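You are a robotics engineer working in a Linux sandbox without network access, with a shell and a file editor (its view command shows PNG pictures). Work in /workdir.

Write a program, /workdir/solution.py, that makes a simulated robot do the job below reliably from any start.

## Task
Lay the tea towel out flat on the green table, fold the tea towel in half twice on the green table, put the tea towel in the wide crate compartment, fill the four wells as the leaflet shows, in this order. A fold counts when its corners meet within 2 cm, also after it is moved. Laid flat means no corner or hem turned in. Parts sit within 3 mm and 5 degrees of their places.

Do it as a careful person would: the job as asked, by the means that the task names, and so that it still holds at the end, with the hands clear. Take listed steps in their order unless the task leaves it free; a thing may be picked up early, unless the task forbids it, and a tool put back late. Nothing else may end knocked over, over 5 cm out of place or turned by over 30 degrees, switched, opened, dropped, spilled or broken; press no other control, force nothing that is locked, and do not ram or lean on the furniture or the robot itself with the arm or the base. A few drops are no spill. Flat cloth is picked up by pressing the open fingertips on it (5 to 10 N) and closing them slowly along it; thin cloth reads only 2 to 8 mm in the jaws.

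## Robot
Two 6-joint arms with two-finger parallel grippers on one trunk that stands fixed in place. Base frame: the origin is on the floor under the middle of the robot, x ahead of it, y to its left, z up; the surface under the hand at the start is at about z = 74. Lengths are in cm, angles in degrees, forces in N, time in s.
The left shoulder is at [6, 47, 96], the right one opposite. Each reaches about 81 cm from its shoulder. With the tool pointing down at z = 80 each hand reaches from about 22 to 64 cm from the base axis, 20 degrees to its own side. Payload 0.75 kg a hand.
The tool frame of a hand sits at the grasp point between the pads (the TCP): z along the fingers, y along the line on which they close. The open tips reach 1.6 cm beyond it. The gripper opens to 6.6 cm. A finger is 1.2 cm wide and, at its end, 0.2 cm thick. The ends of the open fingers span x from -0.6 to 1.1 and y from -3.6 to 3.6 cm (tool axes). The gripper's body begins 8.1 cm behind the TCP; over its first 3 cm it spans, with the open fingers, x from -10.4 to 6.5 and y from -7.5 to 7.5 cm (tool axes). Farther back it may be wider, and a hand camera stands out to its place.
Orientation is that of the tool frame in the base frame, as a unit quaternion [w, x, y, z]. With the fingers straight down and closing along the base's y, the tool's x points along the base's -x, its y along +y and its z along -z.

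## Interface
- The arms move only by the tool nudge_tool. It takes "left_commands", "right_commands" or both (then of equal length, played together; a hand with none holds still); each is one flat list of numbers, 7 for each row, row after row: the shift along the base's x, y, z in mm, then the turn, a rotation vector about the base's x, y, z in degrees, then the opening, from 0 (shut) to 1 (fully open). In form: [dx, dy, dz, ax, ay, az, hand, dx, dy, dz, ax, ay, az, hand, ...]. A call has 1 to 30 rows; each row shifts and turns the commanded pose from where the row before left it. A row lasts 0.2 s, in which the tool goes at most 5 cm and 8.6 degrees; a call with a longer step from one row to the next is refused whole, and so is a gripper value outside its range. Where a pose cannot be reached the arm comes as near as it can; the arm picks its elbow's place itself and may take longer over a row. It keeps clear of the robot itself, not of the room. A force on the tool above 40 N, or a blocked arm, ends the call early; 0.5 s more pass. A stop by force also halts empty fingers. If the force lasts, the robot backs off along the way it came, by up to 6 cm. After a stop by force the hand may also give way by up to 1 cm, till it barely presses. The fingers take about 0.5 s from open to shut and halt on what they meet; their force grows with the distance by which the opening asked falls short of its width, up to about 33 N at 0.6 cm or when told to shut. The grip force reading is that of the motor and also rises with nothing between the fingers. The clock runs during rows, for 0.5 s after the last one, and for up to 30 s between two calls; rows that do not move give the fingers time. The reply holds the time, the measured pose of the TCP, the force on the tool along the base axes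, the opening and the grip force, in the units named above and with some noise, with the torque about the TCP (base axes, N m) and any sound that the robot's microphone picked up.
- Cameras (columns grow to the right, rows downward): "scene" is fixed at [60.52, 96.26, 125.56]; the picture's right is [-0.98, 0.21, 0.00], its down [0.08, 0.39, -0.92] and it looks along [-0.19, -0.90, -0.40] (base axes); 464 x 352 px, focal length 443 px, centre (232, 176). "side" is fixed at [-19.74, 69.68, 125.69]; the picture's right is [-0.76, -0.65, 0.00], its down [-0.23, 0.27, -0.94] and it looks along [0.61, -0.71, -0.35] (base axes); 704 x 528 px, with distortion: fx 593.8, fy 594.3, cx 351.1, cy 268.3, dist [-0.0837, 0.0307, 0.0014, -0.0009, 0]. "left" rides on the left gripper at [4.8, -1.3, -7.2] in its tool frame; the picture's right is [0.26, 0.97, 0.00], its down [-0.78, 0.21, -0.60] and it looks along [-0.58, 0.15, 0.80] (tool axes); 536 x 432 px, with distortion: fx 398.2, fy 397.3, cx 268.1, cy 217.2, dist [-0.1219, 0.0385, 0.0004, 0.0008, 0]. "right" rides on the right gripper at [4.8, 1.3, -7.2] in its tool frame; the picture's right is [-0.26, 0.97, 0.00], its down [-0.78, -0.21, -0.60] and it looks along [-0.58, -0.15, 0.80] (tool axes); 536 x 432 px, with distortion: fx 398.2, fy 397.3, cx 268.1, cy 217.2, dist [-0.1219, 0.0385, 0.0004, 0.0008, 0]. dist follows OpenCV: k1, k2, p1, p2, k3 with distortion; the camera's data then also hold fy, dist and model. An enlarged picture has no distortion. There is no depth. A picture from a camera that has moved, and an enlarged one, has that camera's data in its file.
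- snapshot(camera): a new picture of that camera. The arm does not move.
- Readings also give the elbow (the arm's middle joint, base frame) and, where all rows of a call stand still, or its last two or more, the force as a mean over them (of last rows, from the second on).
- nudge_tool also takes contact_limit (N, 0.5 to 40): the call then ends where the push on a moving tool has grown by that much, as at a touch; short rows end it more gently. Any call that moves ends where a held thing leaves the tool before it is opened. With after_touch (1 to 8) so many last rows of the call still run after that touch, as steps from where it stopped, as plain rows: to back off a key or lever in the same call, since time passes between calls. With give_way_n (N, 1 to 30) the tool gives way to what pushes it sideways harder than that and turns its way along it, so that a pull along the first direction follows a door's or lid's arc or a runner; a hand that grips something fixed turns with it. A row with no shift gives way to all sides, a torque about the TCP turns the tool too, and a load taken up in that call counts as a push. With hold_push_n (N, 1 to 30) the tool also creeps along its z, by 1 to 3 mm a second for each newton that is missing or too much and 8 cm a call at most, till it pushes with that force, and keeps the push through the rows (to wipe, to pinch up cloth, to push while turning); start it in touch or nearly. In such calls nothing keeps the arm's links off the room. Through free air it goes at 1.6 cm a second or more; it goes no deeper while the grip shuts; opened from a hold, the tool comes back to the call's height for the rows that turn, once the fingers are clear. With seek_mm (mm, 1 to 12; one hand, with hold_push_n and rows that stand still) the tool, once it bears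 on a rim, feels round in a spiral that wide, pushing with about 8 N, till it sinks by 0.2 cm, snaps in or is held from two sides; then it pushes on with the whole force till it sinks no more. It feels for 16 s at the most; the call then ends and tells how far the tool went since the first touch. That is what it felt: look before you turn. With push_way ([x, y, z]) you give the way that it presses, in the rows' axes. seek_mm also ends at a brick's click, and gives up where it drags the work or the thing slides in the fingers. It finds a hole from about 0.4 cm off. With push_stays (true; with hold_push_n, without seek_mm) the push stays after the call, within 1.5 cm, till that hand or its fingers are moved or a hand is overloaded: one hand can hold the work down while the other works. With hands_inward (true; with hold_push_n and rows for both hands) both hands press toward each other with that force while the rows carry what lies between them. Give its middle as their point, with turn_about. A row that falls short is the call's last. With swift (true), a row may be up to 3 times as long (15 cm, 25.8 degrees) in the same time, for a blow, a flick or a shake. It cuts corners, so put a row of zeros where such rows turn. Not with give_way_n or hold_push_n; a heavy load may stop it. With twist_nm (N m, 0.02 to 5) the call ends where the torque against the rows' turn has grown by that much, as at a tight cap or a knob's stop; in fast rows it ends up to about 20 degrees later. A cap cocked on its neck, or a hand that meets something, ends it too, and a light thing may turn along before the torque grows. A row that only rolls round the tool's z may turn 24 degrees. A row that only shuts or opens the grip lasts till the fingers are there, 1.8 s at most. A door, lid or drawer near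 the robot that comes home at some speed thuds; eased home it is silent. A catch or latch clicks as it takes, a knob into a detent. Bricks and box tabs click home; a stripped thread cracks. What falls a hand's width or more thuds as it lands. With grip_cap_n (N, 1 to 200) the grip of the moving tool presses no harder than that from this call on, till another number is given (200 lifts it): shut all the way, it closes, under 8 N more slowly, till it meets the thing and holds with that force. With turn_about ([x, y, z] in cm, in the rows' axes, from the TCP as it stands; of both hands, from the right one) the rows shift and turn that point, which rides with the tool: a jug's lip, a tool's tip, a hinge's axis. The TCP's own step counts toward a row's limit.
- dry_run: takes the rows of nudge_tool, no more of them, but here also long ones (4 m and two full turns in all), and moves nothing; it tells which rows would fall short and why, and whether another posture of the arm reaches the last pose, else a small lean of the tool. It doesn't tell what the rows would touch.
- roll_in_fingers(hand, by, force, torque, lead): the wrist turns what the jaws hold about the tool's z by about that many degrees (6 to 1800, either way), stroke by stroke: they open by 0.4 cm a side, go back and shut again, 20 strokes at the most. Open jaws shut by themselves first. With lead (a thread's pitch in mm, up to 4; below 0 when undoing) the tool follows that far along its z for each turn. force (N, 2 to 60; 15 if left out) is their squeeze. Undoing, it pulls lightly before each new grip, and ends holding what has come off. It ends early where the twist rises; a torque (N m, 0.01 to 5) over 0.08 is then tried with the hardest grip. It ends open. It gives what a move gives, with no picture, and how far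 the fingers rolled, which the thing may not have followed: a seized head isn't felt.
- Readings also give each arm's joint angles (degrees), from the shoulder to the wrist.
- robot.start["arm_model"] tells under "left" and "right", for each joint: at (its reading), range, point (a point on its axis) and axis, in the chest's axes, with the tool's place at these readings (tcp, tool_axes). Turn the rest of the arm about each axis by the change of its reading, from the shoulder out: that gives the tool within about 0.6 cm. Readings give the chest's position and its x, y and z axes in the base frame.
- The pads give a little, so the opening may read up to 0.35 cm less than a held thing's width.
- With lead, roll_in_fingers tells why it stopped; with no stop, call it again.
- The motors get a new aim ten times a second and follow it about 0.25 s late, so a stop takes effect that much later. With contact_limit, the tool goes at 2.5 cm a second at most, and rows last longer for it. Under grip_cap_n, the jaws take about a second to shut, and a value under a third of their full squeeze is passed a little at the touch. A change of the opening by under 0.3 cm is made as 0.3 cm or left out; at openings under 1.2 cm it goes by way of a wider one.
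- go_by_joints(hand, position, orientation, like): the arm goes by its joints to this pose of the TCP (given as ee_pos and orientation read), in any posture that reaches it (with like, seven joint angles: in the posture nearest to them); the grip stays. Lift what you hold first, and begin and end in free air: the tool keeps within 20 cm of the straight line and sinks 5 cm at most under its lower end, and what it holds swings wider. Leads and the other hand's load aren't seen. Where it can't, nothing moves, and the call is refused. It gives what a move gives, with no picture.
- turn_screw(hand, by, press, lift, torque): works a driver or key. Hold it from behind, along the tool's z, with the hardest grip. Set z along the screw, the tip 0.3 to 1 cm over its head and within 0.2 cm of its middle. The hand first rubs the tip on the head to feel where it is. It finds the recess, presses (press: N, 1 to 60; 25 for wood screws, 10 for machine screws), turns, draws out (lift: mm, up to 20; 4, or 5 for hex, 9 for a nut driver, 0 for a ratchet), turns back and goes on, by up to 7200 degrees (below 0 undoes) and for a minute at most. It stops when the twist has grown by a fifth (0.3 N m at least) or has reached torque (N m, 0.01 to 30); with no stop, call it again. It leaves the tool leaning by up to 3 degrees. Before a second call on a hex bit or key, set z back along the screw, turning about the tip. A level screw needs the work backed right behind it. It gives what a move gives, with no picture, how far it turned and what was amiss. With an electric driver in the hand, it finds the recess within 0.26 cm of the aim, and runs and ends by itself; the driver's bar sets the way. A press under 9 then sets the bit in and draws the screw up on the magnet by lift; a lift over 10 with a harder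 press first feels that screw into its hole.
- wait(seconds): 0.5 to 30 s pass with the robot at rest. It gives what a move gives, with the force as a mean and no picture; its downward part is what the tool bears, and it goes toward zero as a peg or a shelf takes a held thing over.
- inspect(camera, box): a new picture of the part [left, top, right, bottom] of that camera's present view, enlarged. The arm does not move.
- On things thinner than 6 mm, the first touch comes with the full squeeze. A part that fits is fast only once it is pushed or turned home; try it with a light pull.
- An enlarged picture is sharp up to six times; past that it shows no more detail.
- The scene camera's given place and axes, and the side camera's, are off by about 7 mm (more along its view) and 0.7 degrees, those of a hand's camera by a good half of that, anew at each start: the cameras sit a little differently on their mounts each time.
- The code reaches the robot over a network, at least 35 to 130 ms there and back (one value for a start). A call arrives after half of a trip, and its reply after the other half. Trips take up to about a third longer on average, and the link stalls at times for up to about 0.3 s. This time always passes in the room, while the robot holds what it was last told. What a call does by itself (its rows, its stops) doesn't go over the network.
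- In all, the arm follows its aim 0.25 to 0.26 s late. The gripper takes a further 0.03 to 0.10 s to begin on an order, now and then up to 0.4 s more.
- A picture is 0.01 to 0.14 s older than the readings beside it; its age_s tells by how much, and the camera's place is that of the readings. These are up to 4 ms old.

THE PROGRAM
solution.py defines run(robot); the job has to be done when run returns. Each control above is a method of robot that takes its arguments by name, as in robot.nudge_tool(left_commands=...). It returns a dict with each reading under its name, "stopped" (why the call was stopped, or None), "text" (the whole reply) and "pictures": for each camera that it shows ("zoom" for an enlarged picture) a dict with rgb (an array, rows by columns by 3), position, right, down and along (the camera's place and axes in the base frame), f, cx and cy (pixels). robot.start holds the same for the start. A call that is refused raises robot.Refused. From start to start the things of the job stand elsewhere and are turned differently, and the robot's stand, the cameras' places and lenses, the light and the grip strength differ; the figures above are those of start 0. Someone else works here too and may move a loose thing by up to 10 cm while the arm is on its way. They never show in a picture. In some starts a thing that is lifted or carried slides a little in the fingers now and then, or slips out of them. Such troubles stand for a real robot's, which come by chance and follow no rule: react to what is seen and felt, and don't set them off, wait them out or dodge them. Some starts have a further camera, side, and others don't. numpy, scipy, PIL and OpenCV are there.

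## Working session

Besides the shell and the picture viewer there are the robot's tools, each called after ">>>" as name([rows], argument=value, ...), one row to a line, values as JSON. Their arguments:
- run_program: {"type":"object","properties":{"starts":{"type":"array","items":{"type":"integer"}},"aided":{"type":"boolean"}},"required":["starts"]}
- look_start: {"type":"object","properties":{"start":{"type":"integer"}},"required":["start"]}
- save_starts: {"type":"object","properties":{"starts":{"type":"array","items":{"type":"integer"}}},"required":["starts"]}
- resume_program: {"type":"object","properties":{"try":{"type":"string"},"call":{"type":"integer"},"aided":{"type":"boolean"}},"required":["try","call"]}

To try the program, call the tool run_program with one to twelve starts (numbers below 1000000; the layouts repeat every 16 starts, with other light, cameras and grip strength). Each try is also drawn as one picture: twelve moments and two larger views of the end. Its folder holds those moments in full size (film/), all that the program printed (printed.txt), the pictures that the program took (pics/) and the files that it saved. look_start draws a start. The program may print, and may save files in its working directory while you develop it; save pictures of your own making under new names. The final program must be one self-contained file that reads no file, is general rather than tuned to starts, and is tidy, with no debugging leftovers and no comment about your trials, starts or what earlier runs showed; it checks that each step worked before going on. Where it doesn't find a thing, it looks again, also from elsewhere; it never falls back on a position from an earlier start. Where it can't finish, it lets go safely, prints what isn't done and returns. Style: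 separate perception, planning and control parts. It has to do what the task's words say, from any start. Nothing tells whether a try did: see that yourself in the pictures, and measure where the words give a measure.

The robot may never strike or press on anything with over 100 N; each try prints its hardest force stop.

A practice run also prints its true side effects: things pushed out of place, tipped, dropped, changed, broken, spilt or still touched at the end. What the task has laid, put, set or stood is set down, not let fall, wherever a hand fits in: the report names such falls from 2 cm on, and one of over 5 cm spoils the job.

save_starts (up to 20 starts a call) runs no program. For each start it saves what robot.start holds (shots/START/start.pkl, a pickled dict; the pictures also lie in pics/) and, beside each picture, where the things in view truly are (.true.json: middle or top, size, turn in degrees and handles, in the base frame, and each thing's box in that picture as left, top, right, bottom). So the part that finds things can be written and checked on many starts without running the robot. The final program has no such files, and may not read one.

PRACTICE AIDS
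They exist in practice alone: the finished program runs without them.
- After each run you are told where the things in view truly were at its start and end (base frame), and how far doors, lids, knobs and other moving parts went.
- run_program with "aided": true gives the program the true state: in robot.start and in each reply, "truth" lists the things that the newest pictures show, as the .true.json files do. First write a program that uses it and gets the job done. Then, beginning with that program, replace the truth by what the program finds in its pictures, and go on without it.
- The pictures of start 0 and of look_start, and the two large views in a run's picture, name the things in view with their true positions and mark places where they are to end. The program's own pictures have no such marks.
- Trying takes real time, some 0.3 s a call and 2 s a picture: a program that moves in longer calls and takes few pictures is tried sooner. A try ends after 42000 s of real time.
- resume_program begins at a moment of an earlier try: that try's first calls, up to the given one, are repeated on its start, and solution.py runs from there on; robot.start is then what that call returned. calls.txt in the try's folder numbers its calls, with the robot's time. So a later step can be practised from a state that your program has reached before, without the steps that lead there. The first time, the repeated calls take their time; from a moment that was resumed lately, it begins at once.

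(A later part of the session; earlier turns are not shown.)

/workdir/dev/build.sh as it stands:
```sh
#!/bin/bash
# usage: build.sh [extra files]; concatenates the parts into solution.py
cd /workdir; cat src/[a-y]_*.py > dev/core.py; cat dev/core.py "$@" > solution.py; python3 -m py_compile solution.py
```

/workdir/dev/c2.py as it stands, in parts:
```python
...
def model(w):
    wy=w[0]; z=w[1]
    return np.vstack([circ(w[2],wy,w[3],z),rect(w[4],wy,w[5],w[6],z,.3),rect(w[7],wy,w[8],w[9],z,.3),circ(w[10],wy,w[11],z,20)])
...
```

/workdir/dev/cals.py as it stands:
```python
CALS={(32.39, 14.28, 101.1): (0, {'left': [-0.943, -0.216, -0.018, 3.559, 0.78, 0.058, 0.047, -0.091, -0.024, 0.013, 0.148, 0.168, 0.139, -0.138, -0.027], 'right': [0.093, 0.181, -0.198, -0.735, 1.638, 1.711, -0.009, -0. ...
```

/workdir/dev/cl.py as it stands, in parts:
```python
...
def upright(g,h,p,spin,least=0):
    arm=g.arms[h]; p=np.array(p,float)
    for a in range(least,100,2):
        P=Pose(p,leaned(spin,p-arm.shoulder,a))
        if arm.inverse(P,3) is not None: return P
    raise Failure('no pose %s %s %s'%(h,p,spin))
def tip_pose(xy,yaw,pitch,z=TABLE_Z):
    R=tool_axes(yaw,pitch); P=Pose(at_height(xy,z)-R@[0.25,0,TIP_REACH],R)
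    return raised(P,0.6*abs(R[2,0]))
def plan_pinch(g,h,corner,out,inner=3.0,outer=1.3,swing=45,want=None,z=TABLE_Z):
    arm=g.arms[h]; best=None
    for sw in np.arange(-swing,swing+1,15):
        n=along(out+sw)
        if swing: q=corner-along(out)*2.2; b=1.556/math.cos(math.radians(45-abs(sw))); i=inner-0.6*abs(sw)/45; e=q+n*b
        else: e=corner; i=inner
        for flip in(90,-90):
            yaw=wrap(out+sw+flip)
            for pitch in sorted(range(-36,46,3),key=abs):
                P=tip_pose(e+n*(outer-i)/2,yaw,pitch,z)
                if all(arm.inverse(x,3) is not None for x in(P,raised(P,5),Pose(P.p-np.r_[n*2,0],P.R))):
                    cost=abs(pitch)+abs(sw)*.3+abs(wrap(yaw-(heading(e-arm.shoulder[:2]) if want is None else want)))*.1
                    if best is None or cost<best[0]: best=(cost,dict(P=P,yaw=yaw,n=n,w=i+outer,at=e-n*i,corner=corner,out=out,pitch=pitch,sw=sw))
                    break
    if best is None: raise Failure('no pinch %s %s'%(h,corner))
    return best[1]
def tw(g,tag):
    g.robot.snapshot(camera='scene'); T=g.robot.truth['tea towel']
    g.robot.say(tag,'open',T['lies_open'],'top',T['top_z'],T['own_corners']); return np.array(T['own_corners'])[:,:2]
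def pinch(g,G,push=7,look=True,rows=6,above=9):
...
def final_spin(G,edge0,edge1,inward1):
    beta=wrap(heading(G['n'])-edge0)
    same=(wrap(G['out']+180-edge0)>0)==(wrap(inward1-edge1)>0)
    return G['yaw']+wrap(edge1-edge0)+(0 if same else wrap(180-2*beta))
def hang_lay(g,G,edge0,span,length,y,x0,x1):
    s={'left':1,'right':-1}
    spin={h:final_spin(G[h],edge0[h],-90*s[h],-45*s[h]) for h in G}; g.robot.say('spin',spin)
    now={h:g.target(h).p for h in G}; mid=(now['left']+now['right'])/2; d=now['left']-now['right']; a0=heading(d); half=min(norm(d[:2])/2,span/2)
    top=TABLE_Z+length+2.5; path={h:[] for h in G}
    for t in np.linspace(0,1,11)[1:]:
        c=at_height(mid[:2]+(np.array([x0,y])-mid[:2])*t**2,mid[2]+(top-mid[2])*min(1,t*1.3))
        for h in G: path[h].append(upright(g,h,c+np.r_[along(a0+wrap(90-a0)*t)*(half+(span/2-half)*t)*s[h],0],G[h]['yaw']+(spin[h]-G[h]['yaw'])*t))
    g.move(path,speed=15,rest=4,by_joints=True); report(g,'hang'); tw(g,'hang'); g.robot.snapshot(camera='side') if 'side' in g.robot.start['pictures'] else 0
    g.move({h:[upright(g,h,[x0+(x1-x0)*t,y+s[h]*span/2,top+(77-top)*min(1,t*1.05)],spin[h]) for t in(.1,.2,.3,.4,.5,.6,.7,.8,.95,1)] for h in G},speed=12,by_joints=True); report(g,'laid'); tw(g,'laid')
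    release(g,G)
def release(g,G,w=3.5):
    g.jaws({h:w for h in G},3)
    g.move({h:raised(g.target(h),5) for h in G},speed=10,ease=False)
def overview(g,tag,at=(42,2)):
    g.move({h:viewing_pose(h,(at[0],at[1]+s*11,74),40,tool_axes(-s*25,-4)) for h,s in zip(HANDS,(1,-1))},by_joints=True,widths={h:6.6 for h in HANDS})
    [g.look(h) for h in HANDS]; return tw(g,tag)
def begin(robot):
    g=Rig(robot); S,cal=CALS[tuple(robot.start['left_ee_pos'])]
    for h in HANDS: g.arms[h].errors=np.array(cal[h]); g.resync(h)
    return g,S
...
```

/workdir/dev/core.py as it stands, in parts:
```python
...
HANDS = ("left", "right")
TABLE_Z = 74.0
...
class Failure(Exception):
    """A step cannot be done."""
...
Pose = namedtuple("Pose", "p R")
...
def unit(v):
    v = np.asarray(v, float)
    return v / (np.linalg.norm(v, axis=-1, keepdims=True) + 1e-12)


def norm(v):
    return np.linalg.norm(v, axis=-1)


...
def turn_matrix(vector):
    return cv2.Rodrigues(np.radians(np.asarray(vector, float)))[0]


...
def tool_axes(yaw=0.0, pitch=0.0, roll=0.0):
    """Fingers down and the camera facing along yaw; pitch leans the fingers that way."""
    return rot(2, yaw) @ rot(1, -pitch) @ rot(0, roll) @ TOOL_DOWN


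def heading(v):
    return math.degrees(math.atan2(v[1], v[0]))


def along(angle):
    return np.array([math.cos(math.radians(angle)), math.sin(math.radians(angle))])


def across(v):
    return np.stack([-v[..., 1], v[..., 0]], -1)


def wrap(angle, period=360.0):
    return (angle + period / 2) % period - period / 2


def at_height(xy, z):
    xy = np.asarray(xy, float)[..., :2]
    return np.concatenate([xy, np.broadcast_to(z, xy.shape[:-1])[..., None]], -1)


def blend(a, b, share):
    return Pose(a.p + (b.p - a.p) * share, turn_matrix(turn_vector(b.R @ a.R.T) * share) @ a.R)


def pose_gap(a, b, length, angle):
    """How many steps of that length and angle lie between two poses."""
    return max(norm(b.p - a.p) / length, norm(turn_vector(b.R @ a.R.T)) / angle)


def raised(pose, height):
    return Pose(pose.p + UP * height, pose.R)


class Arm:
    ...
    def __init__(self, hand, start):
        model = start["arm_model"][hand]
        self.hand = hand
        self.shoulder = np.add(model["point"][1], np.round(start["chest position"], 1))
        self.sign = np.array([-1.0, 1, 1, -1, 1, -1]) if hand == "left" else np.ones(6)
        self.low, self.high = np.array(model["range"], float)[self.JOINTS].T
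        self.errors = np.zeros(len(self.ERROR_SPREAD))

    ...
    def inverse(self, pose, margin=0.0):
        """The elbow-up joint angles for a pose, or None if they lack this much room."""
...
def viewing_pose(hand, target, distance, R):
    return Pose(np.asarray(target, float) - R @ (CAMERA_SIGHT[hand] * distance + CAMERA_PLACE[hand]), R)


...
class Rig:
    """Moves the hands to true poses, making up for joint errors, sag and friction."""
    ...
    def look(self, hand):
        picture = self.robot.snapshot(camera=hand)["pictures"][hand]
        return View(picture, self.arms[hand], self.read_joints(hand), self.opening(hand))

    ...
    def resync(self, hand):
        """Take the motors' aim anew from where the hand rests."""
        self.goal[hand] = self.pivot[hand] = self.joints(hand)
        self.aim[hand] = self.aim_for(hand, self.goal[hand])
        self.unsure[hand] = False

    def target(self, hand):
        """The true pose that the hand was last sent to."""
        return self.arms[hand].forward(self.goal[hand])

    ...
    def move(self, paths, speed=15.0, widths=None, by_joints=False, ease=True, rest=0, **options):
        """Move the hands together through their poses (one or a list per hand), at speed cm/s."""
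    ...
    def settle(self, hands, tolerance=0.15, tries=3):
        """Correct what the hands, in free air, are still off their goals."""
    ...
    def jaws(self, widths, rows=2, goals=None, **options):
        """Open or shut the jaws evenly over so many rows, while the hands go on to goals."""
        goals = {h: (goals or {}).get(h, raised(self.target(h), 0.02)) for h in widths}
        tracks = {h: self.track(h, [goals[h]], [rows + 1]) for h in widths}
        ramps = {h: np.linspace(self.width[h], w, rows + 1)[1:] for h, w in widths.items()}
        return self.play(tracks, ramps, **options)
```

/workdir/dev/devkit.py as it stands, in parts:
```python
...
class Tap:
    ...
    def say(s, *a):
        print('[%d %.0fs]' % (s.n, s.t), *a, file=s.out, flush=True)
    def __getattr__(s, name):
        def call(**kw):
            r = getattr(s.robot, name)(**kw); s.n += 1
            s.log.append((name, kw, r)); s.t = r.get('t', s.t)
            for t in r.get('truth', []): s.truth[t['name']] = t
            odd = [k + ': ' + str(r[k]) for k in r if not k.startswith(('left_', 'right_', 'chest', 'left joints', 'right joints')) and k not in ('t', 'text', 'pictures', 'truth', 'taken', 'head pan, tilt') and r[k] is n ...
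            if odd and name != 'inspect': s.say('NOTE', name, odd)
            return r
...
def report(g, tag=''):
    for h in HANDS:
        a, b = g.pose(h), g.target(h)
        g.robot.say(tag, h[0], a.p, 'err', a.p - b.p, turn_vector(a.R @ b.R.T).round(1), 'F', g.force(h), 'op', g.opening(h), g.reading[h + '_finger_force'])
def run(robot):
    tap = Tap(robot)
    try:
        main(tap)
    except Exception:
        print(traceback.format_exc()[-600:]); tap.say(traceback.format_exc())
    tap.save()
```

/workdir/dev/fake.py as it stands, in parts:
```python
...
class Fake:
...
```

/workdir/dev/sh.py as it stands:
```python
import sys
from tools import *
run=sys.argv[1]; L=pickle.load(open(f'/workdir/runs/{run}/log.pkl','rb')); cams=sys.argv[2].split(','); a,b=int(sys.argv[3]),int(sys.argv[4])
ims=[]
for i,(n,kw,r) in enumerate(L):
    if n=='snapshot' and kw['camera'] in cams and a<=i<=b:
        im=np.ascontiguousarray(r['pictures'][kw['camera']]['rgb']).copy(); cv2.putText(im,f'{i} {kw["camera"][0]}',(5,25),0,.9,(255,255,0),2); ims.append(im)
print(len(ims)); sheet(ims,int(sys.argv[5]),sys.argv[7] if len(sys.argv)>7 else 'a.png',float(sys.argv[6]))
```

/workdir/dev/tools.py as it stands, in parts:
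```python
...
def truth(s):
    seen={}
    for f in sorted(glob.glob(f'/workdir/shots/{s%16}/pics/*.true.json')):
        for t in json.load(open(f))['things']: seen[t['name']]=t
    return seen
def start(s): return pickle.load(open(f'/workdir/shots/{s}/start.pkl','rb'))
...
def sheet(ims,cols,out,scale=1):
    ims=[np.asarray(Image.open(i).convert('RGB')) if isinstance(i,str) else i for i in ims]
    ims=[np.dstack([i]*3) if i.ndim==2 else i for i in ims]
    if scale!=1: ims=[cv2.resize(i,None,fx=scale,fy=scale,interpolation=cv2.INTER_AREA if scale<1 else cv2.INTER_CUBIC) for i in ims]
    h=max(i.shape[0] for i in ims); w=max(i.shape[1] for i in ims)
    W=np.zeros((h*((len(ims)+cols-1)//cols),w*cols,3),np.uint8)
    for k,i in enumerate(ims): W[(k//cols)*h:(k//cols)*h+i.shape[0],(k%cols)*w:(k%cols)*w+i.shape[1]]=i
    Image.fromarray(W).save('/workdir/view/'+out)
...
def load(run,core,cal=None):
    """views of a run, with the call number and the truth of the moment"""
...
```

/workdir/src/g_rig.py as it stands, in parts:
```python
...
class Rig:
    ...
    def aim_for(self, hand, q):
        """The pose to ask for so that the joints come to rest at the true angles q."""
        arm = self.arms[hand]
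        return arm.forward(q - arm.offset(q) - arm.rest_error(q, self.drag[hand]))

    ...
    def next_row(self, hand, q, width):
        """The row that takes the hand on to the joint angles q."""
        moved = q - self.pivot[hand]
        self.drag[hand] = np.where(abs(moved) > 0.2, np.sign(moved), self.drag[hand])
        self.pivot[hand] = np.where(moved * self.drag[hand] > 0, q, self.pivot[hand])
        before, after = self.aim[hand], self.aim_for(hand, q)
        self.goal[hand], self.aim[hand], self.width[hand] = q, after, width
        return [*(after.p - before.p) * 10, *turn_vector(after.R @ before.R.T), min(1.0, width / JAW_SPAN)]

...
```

View /workdir/view/a.png

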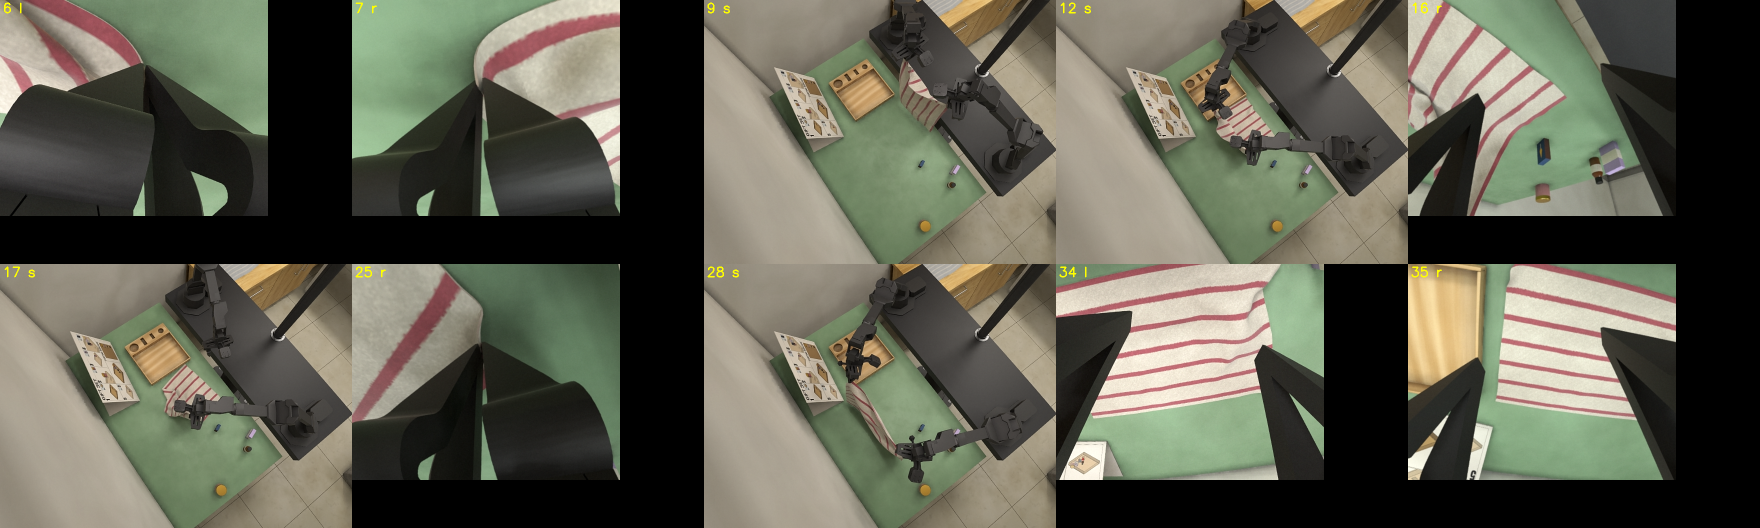

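View /workdir/view/b.png

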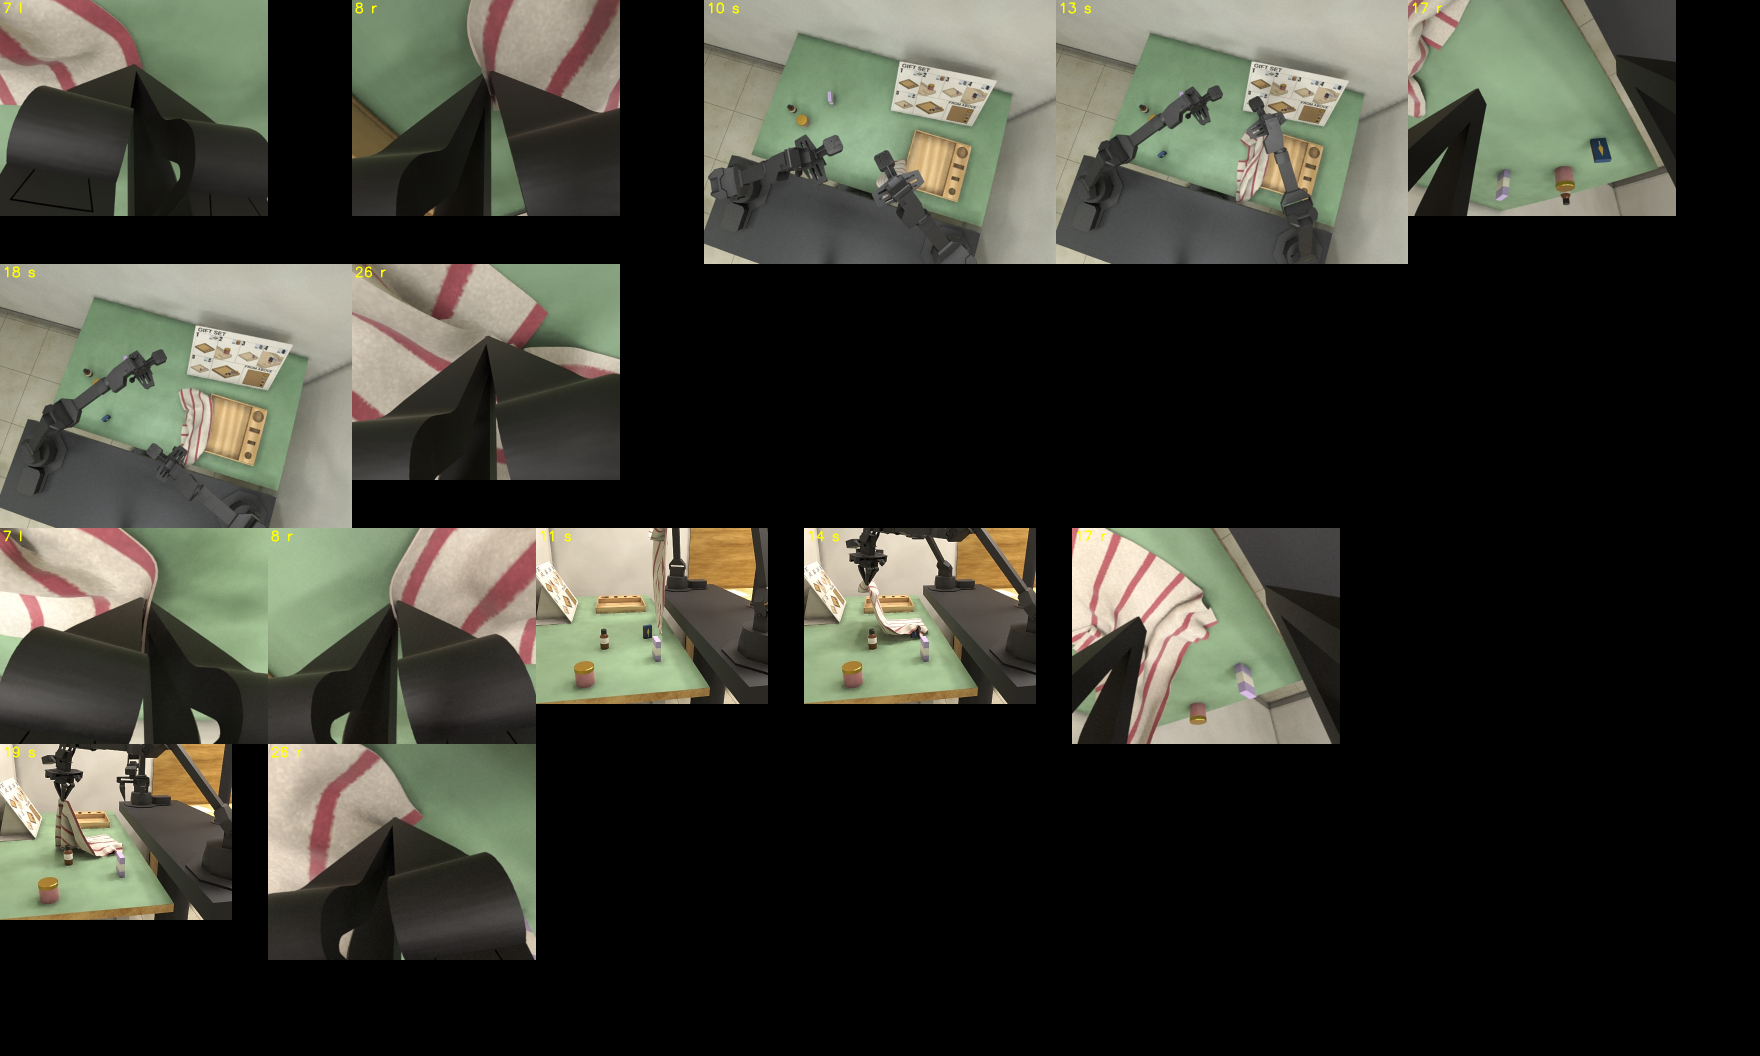

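```bash
cd /workdir; python3 - <<'E'
import pickle
st=pickle.load(open('shots/5/start.pkl','rb'))
open('dev/model.py','w').write('\nARM_MODEL='+repr(st['arm_model'])+'\n')
E
cat >> dev/cl.py <<'E'
def resumed(robot,S):
    robot.start=dict(robot.start)
    if 'left_ee_pos' not in robot.start: robot.start.update(robot.wait(seconds=.5))
    print('arm_model' in robot.start,end=' ')
    robot.start.setdefault('arm_model',ARM_MODEL); robot.start.setdefault('pictures',{})
    g=Rig(robot); cal=[c for s,c in CALS.values() if s==S][0]
    for h in HANDS: g.arms[h].errors=np.array(cal[h]); g.resync(h)
    return g
def variant(g,h,e,out,inner,w,tilt=0,close=None):
    """e on the edge; inner finger that far in; tilt lowers the outer finger"""
    n=along(out if close is None else close); c=e-along(out)*inner+(n*w/2 if close is None else 0)
    az=heading(c-g.arms[h].shoulder[:2]); yaw=min((wrap(heading(n)+f) for f in(90,-90)),key=lambda y:abs(wrap(y-az)))
    for pitch in range(0,45,3):
        P=tip_pose(c,yaw,pitch); Rt=turn_matrix(np.r_[across(n),0]*tilt); tip=at_height(c,TABLE_Z)
        P=raised(Pose(tip+Rt@(P.p-tip),Rt@P.R),abs(math.sin(math.radians(tilt)))*(w/2+.2))
        if g.arms[h].inverse(raised(P,3),2) is not None: return dict(P=P,yaw=yaw,n=n,w=w,pitch=pitch,tilt=tilt)
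    raise Failure('unreachable %s'%c)
def study(g,G,press=.8,steps=(.66,.33,0),pics=True):
    g.move({h:upright(g,h,G[h]['P'].p+[0,0,5],G[h]['yaw']) for h in G},by_joints=True,widths={h:G[h]['w'] for h in G},ease=False)
    g.move({h:raised(G[h]['P'],1.2) for h in G},speed=10); g.settle(G,.25,1)
    g.move({h:raised(G[h]['P'],-press) for h in G},speed=5,ease=False); report(g,'touch')
    for k in steps:
        if pics: [g.look(h) for h in G]
        g.jaws({h:G[h]['w']*k for h in G},round(6/len(steps)),{h:raised(g.target(h),-.05-.03*G[h]['tilt']/len(steps)) for h in G})
    g.move({h:raised(G[h]['P'],1.5) for h in G},speed=3); report(g,'up'); [g.look(h) for h in G]
    g.move({h:raised(G[h]['P'],.3) for h in G},speed=8,ease=False); release(g,G,4)
E
cat > dev/e6.py <<'E'
def main(robot):
    g=resumed(robot,5); C=tw(g,'begin')
    study(g,{'left':variant(g,'left',C[3],45,3,4.3),'right':variant(g,'right',C[0],-45,3,4.3,6)}); C=tw(g,'1')
    study(g,{'left':variant(g,'left',C[2]*.5+C[3]*.5,90,3,4.3,6),'right':variant(g,'right',C[0]*.5+C[1]*.5,-90,4.7,4)}); C=tw(g,'2')
    study(g,{'right':variant(g,'right',C[1],-135,3,4.3,20)}); C=tw(g,'3')
    overview(g,'end')
E
dev/build.sh dev/devkit.py dev/cals.py dev/model.py dev/cl.py dev/e6.py; tail -3 runs/007_start5/calls.txt | cut -c1-100
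```

```text
34 60.0 s snapshot
35 60.1 s snapshot
36 60.3 s snapshot
```

>>> resume_program(try="007_start5", call=33, aided=true)

```text
start 5: the program ran to its end; ended at 125 s after 61 calls; force stops 2, the hardest at 50 N; side effects: none; picture: runs/008_start5/film.png
truly, at the start (base frame, cm): tea towel middle [46.6, 11.8, 75.9], its own corners [[38.0, 18.8, 74.1], [46.6, 19.0, 74.1], [59.8, 20.1, 76.7], [50.5, -5.8, 74.1]], 28% lying open; green table top [54.9, -4.0, 74.0], turned 90.0 degrees; wide crate compartment top [42.0, -30.5, 74.5], turned -90.0 degrees; candle tin middle [59.0, 48.4, 76.8], turned -82.0 degrees; wax melt bar middle [28.0, 35.3, 77.7], turned -161.0 degrees; blue matchbox middle [40.6, 21.9, 76.8], turned -156.0 degrees; small oil bottle middle [34.4, 40.6, 77.8], turned -174.0 degrees
truly, at the end (base frame, cm): tea towel middle [42.8, 6.2, 74.4], its own corners [[57.5, -17.1, 74.1], [27.8, -14.1, 74.1], [29.6, 27.6, 74.1], [57.6, 27.2, 74.1]], 93% lying open; green table top [54.9, -4.0, 74.0], turned 90.0 degrees; wide crate compartment top [42.0, -30.5, 74.5], turned -90.0 degrees; candle tin middle [59.0, 48.4, 76.8], turned -82.0 degrees; wax melt bar middle [28.0, 35.3, 77.7], turned -161.0 degrees; blue matchbox middle [36.8, 21.3, 75.8], turned 88.0 degrees; small oil bottle middle [34.4, 40.6, 77.8], turned -174.0 degrees; gift crate middle [42.0, -34.0, 75.8], turned -90.0 degrees
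True
```

```bash
cd /workdir; cut -c1-260 runs/008_start5/dev.txt; cd dev; python3 sh.py 008_start5 left 0 99 5 .6 a.png;python3 sh.py 008_start5 right 0 99 5 .6 b.png;  python3 -c "
from tools import *
sheet(['../view/a.png','../view/b.png'],1,'b.png')"
```

```text
[1 60s] begin open 0.96 top 77.9 [[57.5, -16.2, 74.1], [27.1, -15.0, 74.1], [27.5, 28.7, 75.6], [56.1, 28.9, 74.1]]
[5 67s] touch l [55.88 28.02 75.81] err [ 0.2  -0.11  1.01] [ 0.  -0.5 -0.6] F [-8.7  2.6 14.7] op 4.29 0.1
[5 67s] touch r [ 57.39 -15.77  76.09] err [ 0.31 -0.1   0.98] [ 0.   0.  -0.3] F [ 1.7  0.4 13.8] op 4.18 0.0
[15 79s] up l [55.47 27.87 76.88] err [-0.2  -0.25 -0.22] [ 0.3  0.2 -1. ] F [10.  -4.4 -4.5] op 0.22 21.7
[15 79s] up r [ 57.64 -15.92  77.63] err [ 0.56 -0.26  0.21] [ 0.1 -0.4 -0.7] F [15.3  7.7 -4.5] op 0.0 9.6
[21 83s] 1 open 0.95 top 78.1 [[58.7, -15.2, 74.1], [27.8, -14.5, 74.1], [29.3, 29.1, 74.9], [57.0, 28.8, 74.1]]
[25 89s] touch l [43.13 28.37 75.91] err [-0.27  0.1   0.87] [-0.2  0.6 -0.2] F [-11.6   4.2  25.8] op 4.38 0.6
[25 89s] touch r [ 44.11 -12.1   75.85] err [0.61 0.05 1.05] [ 0.7 -0.7 -0.1] F [-7.6 -4.9 12.1] op 4.03 0.4
[34 95s] NOTE nudge_tool ['stopped: stopped in row 1 (left hand): the force on the tool passed its limit at 50 N (the readings are from after the stop); the commanded pose is now the measured one', 'stops so far: 1, the hardest at 50 N', 'stopped in row 1 (lef
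[35 97s] NOTE nudge_tool ['stops so far: 1, the hardest at 50 N']
[35 97s] up l [43.58 28.08 77.65] err [ 0.18 -0.19  0.32] [-0.1 -0.   0.7] F [-0.3  0.3 -5.5] op 0.0 15.4
[35 97s] up r [ 43.18 -12.15  77.24] err [-0.32 -0.    0.14] [-0.   0.4 -0.2] F [ 8.8  8.5 -5.1] op 0.22 21.8
[38 98s] NOTE nudge_tool ['stops so far: 1, the hardest at 50 N']
[39 100s] NOTE nudge_tool ['stops so far: 1, the hardest at 50 N']
[40 101s] NOTE nudge_tool ['stops so far: 1, the hardest at 50 N']
[41 101s] 2 open 0.92 top 78.0 [[57.4, -17.1, 74.1], [27.3, -14.8, 74.1], [29.6, 27.7, 74.1], [57.6, 27.2, 74.1]]
[42 106s] NOTE nudge_tool ['stops so far: 1, the hardest at 50 N']
[43 108s] NOTE nudge_tool ['stops so far: 1, the hardest at 50 N']
[44 109s] NOTE nudge_tool ['stops so far: 1, the hardest at 50 N']
[45 110s] NOTE nudge_tool ['stops so far: 1, the hardest at 50 N']
[45 110s] touch l [43.67 28.06 81.71] err [ 0.27 -0.21  0.56] [-0.2 -0.8  0.4] F [ 1.6  0.1 -3.4] op 4.0 0.2
[45 110s] touch r [ 27.34 -14.36  76.4 ] err [0.   0.05 0.9 ] [ 0.2 -0.4  0.1] F [-12.3 -14.3  31.9] op 4.47 3.3
[47 111s] NOTE nudge_tool ['stopped: stopped in row 1 (right hand): the force on the tool passed its limit at 50 N (the readings are from after the stop); the commanded pose is now the measured one', 'stops so far: 2, the hardest at 50 N', 'stopped in row 1 (r
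[49 113s] NOTE nudge_tool ['stops so far: 2, the hardest at 50 N']
[51 114s] NOTE nudge_tool ['stops so far: 2, the hardest at 50 N']
[52 116s] NOTE nudge_tool ['stopped: stopped in row 3 (right hand): the held thing left the tool; the commanded pose is now the measured one', 'stops so far: 2, the hardest at 50 N', 'stopped in row 3 (right hand): the held thing left the tool; the commanded p
[52 116s] up l [43.66 28.04 81.72] err [ 0.26 -0.23  0.56] [-0.2 -0.8  0.4] F [ 1.6 -1.6  0.3] op 4.0 0.0
[52 116s] up r [ 27.07 -14.41  77.15] err [0. 0. 0.] [0. 0. 0.] F [-2.3 -1.2  0.6] op 0.0 15.9
[54 117s] NOTE nudge_tool ['stops so far: 2, the hardest at 50 N']
[55 119s] NOTE nudge_tool ['stops so far: 2, the hardest at 50 N']
[56 120s] NOTE nudge_tool ['stops so far: 2, the hardest at 50 N']
[57 120s] 3 open 0.93 top 78.0 [[57.5, -17.1, 74.1], [27.8, -14.1, 74.1], [29.6, 27.6, 74.1], [57.6, 27.2, 74.1]]
[58 125s] NOTE nudge_tool ['stops so far: 2, the hardest at 50 N']
[61 125s] end open 0.93 top 78.0 [[57.5, -17.1, 74.1], [27.8, -14.1, 74.1], [29.6, 27.6, 74.1], [57.6, 27.2, 74.1]]
9
13
```

View /workdir/view/b.png

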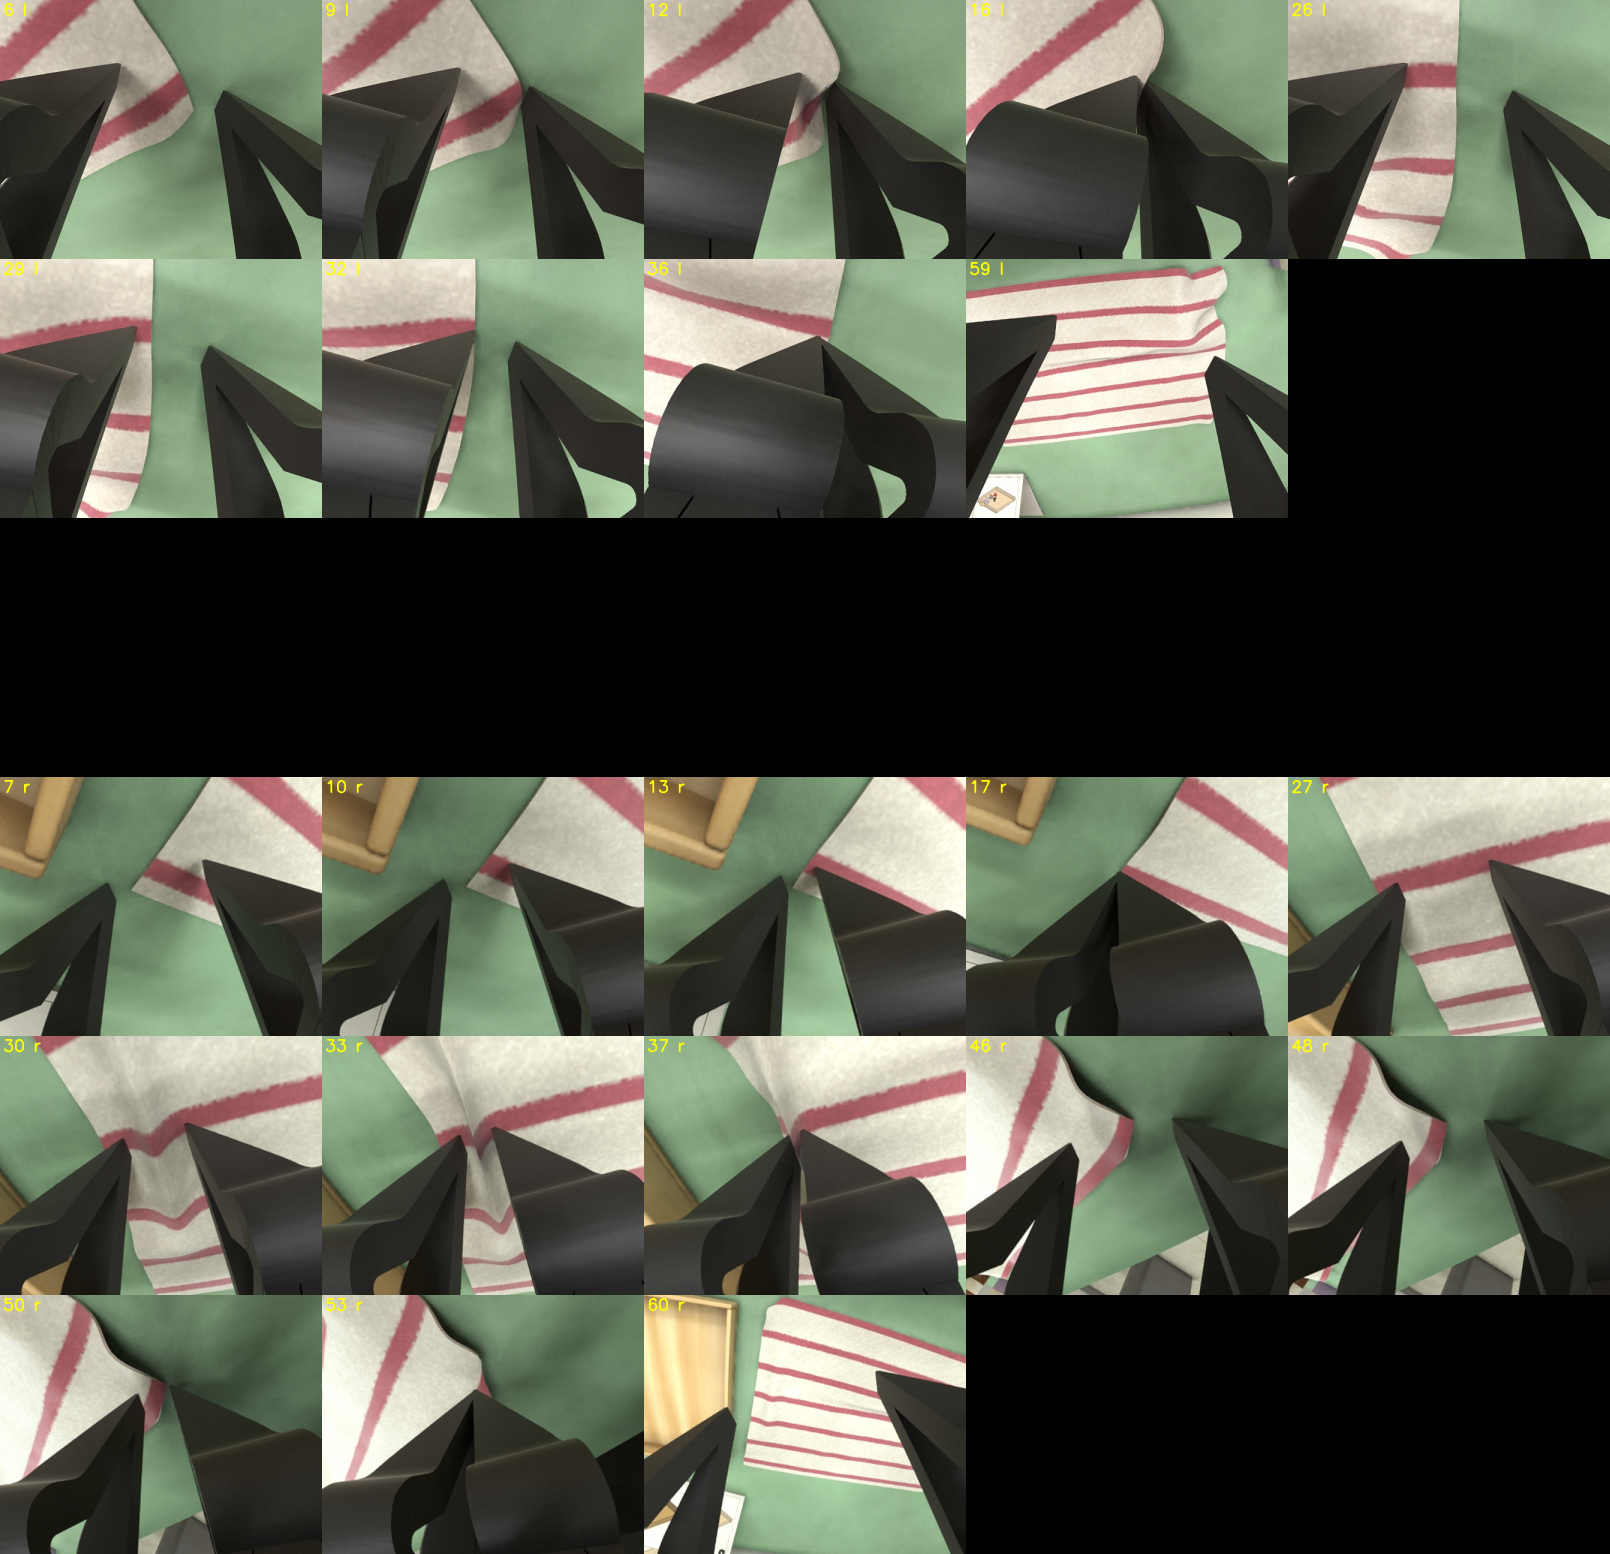

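```bash
cd /workdir; python3 - <<'E'
p='dev/devkit.py'; s=open(p).read()
s=s.replace("""odd = [k + ': ' + str(r[k]) for k in r if not k.startswith(('left_', 'right_', 'chest', 'left joints', 'right joints')) and k not in ('t', 'text', 'pictures', 'truth', 'taken', 'head pan, tilt') and r[k] is not None]""",
"""odd = [(k + ': ' + str(r[k]))[:130] for k in r if not k.startswith(('left_', 'right_', 'chest', 'left joints', 'right joints', 'stops so', 'stopped in')) and k not in ('t', 'text', 'pictures', 'truth', 'taken', 'head pan, tilt') and r[k] is not None]""")
open(p,'w').write(s)
E
cat >> dev/cl.py <<'E'
def arch(g,h,c,close,w,swing=0,want=None,z=TABLE_Z,**kw):
    arm=g.arms[h]; best=None
    for sw in np.arange(-swing,swing+1,15):
        for flip in(90,-90):
            yaw=wrap(close+sw+flip)
            for pitch in sorted(range(-36,46,3),key=abs):
                P=tip_pose(c,yaw,pitch,z)
                if all(arm.inverse(x,3) is not None for x in(P,raised(P,4))):
                    cost=abs(pitch)+abs(sw)*.3+abs(wrap(yaw-(heading(c-arm.shoulder[:2]) if want is None else want)))*.1
                    if best is None or cost<best[0]: best=(cost,dict(P=P,yaw=yaw,n=along(close+sw),w=w,at=c,pitch=pitch,sw=sw,**kw))
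                    break
    if best is None: raise Failure('no pinch %s %s'%(h,c))
    return best[1]
def corner_arch(g,h,corner,out,close=None,swing=0,w=3.2,want=None):
    best=None
    for cl in ([out+a for a in range(0,180,15)] if close is None else [close]):
        a=math.radians(cl-out-45); inset=np.array([abs(math.cos(a)),abs(math.sin(a))])*(w/2+.2)+.8
        c=corner-along(out+45)*inset[0]-along(out-45)*inset[1]
        try: G=arch(g,h,c,cl,w,0,want,corner=corner,out=out,inset=inset)
        except Failure: continue
        cost=abs(G['pitch'])+abs(wrap(cl-out,180))*.1
        if best is None or cost<best[0]: best=(cost,G)
    if best is None: raise Failure('no pinch %s %s'%(h,corner))
    G=best[1]
    if G['n']@along(out)<0: G['n']=-G['n']
    return G
def park(g,name,to):
    t=g.robot.truth[name]; c=np.array(t['centre']); top=t['foot_top_z'][1]; arm=g.arms['left']; az=heading(c-arm.shoulder)
    yaw=az if 'tin' in name or 'bottle' in name else az+wrap(t['yaw']-az,180); z=top-(3.5 if 'bottle' in name else 1.8)
    for pitch in range(0,46,3):
        P=Pose(at_height(c,z),tool_axes(yaw,pitch)); Q=Pose(at_height(to,z+.1),tool_axes(heading(np.array(to)-arm.shoulder[:2]),pitch))
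        if all(arm.inverse(raised(x,d),2) is not None for x in(P,Q) for d in(0,10)): break
    g.move({'left':raised(P,10)},by_joints=True,widths={'left':6.6 if 'tin' in name else 5.5},ease=False,speed=20); g.move({'left':P}); g.jaws({'left':0},4,grip_cap_n=15); report(g,'got '+name)
    g.move({'left':[raised(P,9),raised(Q,9),Q]},by_joints=True); g.jaws({'left':6.6},grip_cap_n=200); g.move({'left':raised(Q,9)},ease=False)
E
cat > dev/e7.py <<'E'
def main(robot):
    g,S=begin(robot); s={'left':1,'right':-1}
    for n,to in {3:[('blue matchbox',(62,50)),('wax melt bar',(56,50))],5:[('blue matchbox',(62,38)),('wax melt bar',(48,50))],15:[('blue matchbox',(64,41)),('wax melt bar',(64,33)),('small oil bottle',(48,42))]}[S]: park(g,n,to)
    T=robot.truth['tea towel']; C=np.array(T['own_corners'])[:,:2]
    outs={3:(65,-105),5:(62,-108),15:(62,-100)}[S]
    G={'left':corner_arch(g,'left',C[2],outs[0]),'right':corner_arch(g,'right',C[3],outs[1])}
    if not pinch(g,G): return
    edge0={'left':outs[0]-135,'right':outs[1]+135}; y=-3; span=25; x0=29; top=120
    spin={h:final_spin(G[h],edge0[h],-90*s[h],-135*s[h]) for h in G}; robot.say('spin',spin)
    now={h:g.target(h).p for h in G}; mid=(now['left']+now['right'])/2; d=now['left']-now['right']; a0=heading(d); half=min(norm(d[:2])/2,span/2); path={h:[] for h in G}
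    for t in np.linspace(0,1,11)[1:]:
        c=at_height(mid[:2]+(np.array([x0,y])-mid[:2])*t**2,mid[2]+(top-mid[2])*min(1,t*1.3))
        for h in G: path[h].append(upright(g,h,c+np.r_[along(a0+wrap(90-a0)*t)*(half+(span/2-half)*t)*s[h],0],G[h]['yaw']+(spin[h]-G[h]['yaw'])*t))
    g.move(path,speed=15,rest=4,by_joints=True); tw(g,'hang')
    g.move({h:[upright(g,h,[x0+24*t,y+s[h]*span/2,top-21*t],spin[h]) for t in np.linspace(0,1,6)[1:]] for h in G},speed=12,by_joints=True)
    g.jaws({'right':6.6})
    g.move({'right':[raised(upright(g,'right',[52,-26,101],spin['right']),0),viewing_pose('right',(30,4,74),34,tool_axes(70,12))]},by_joints=True); g.look('right'); C=tw(g,'let go')
    e=heading(C[0]-C[1]); R=corner_arch(g,'right',C[1],e+225); robot.say(R)
    if not pinch(g,{'right':R}): return
    y=7; span=40; x0=60; x1=28.5
    G2={'left':dict(G['left'],yaw=spin['left'],n=along(heading(G['left']['n'])+spin['left']-G['left']['yaw']),out=45),'right':R}
    if G2['left']['n']@along(45)<0: G2['left']['n']=-G2['left']['n']
    hang_lay(g,G2,{'left':180,'right':e+90},span,29.5,y,x0,x1)
    C=overview(g,'lay2'); robot.say('FLAT CALL',robot.n)
    e=heading(C[3]-C[0]); kinds={3:(0,90),5:(45,0),15:(90,45)}[S]
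    G={'left':corner_arch(g,'left',C[3],e-45,e-45+kinds[0]),'right':corner_arch(g,'right',C[0],e-135,e-135-kinds[1])}
    if not pinch(g,G): return
    path={}
    for h,a,b,ed,inw in(('left',3,2,e+180,e-135),('right',0,1,e,e-45)):
        spin=G[h]['yaw']+wrap(180-2*(heading(G[h]['n'])-ed),180.01); robot.say(h,G[h]['yaw'],spin,G[h]['inset']); u=unit(C[b]-C[a]); off=G[h]['at']-C[a]; end=C[b]+off-2*u*(off@u); p0=G[h]['at']
        path[h]=[upright(g,h,at_height(p0+(end-p0)*t,z),G[h]['yaw']+(spin-G[h]['yaw'])*t) for t,z in((.15,80),(.35,85),(.5,86.5),(.7,83),(.9,78.5),(1,76.8))]
    g.move(path,speed=10,by_joints=True); report(g,'fold1'); tw(g,'fold1 held'); [g.look(h) for h in G]; release(g,G); [g.look(h) for h in G]
    C=overview(g,'fold1',(36,y))
E
dev/build.sh dev/devkit.py dev/cals.py dev/model.py dev/cl.py dev/e7.py; cd dev; cat > t9.py <<'E'
from fake import *
import os; os.chdir('/tmp')
for n in(3,5,15):
    sol.tw=lambda g,tag:np.array([(28,-18),(28,12),(50,10),(50,-16)] if tag!='lay2' else [(57,-15),(27,-15),(27,29),(57,29)],float)
    f=Fake(n); sol.run(f); print(n,f.t); print(*[l for l in open('/tmp/dev.txt') if 'spin' in l or 's] left' in l or 's] right' in l])
E
python3 t9.py
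```

```text
^^^^^^^^^^^^^^^^^^^^^^^^^^^^^^^^^^^^^^^^^^^^^^^^^^^^
  File "/workdir/solution.py", line 433, in play
    self.reading = self.robot.nudge_tool(**commands, **options)
                   ~~~~~~~~~~~~~~~~~~~~~^^^^^^^^^^^^^^^^^^^^^^^
  File "/workdir/solution.py", line 503, in call
    r = getattr(s.robot, name)(**kw); s.n += 1
  File "/workdir/dev/fake.py", line 14, in nudge_tool
    assert sol.norm(row[:3])<=50 and sol.norm(row[3:6])<=8.6 and 0<=row[6]<=1,row
           ^^^^^^^^^^^^^^^^^^^^^^^^^^^^^^^^^^^^^^^^^^^^^^^^^^^^^^^^^^^^^^^^^^
AssertionError: [ 6.83  0.41 50.13  0.12 -2.23  0.13  1.  ]

3 11.600000000000001

^^^^^^^^^^^^^^^^^^^^^^^^^^^^^^^^^^^^^^^^^^^^^^^^^^^^
  File "/workdir/solution.py", line 433, in play
    self.reading = self.robot.nudge_tool(**commands, **options)
                   ~~~~~~~~~~~~~~~~~~~~~^^^^^^^^^^^^^^^^^^^^^^^
  File "/workdir/solution.py", line 503, in call
    r = getattr(s.robot, name)(**kw); s.n += 1
  File "/workdir/dev/fake.py", line 14, in nudge_tool
    assert sol.norm(row[:3])<=50 and sol.norm(row[3:6])<=8.6 and 0<=row[6]<=1,row
           ^^^^^^^^^^^^^^^^^^^^^^^^^^^^^^^^^^^^^^^^^^^^^^^^^^^^^^^^^^^^^^^^^^
AssertionError: [ 6.89 -1.06 49.79 -0.34 -2.23 -0.08  1.  ]

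5 10.399999999999999

^^^^^^^^^^^^^^^^^^^^^^^^^^^^^^^^^^^^^^^^^^^^^^^^^^^^
  File "/workdir/solution.py", line 433, in play
    self.reading = self.robot.nudge_tool(**commands, **options)
                   ~~~~~~~~~~~~~~~~~~~~~^^^^^^^^^^^^^^^^^^^^^^^
  File "/workdir/solution.py", line 503, in call
    r = getattr(s.robot, name)(**kw); s.n += 1
  File "/workdir/dev/fake.py", line 14, in nudge_tool
    assert sol.norm(row[:3])<=50 and sol.norm(row[3:6])<=8.6 and 0<=row[6]<=1,row
           ^^^^^^^^^^^^^^^^^^^^^^^^^^^^^^^^^^^^^^^^^^^^^^^^^^^^^^^^^^^^^^^^^^
AssertionError: [ 6.29 -0.7  50.58 -0.23 -2.23 -0.11  1.  ]

15 11.600000000000001
```

```bash
cd /workdir; python3 - <<'E'
p='src/g_rig.py'; s=open(p).read()
s=s.replace('''        before, after = self.aim[hand], self.aim_for(hand, q)
''','''        before, after = self.aim[hand], self.aim_for(hand, q)
        after = blend(before, after, 1 / max(1.0, pose_gap(before, after, 4.9, 8.4)))
''')
open(p,'w').write(s)
E
dev/build.sh dev/devkit.py dev/cals.py dev/model.py dev/cl.py dev/e7.py; cd dev; python3 t9.py
```

```text
3 99.00000000000003
[19 36s] spin {'left': np.float64(-45.0), 'right': np.float64(45.0)}
 [30 61s] spin {'left': np.float64(45.0), 'right': np.float64(135.0)}
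 [45 89s] left -45.0 44.97000000000003 [2.07 2.07]
 [45 89s] right -45.0 44.99000000000001 [2.07 2.07]

5 99.60000000000002
[19 35s] spin {'left': np.float64(-90.0), 'right': np.float64(75.0)}
 [30 60s] spin {'left': np.float64(0.0), 'right': np.float64(135.0)}
 [45 88s] left 0.0 -0.029999999999972715 [2.6 0.8]
 [45 88s] right 45.0 134.98000000000002 [2.07 2.07]

Traceback (most recent call last):
  File "/workdir/solution.py", line 520, in run
    main(tap)
    ~~~~^^^^^
  File "/workdir/solution.py", line 686, in main
    path[h]=[upright(g,h,at_height(p0+(end-p0)*t,z),G[h]['yaw']+(spin-G[h]['yaw'])*t) for t,z in((.15,80),(.35,85),(.5,86.5),(.7,83),(.9,78.5),(1,76.8))]
             ~~~~~~~^^^^^^^^^^^^^^^^^^^^^^^^^^^^^^^^^^^^^^^^^^^^^^^^^^^^^^^^^^^^^^^^^
  File "/workdir/solution.py", line 535, in upright
    raise Failure('no pose %s %s %s'%(h,p,spin))
sol.Failure: no pose left [29.07 26.93 76.8 ] 134.96000000000004

15 102.40000000000002
[25 49s] spin {'left': np.float64(-45.0), 'right': np.float64(45.0)}
 [36 74s] spin {'left': np.float64(45.0), 'right': np.float64(135.0)}
 [51 102s] left 45.0 134.96000000000004 [2.07 2.07]
     path[h]=[upright(g,h,at_height(p0+(end-p0)*t,z),G[h]['yaw']+(spin-G[h]['yaw'])*t) for t,z in((.15,80),(.35,85),(.5,86.5),(.7,83),(.9,78.5),(1,76.8))]
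     raise Failure('no pose %s %s %s'%(h,p,spin))
```

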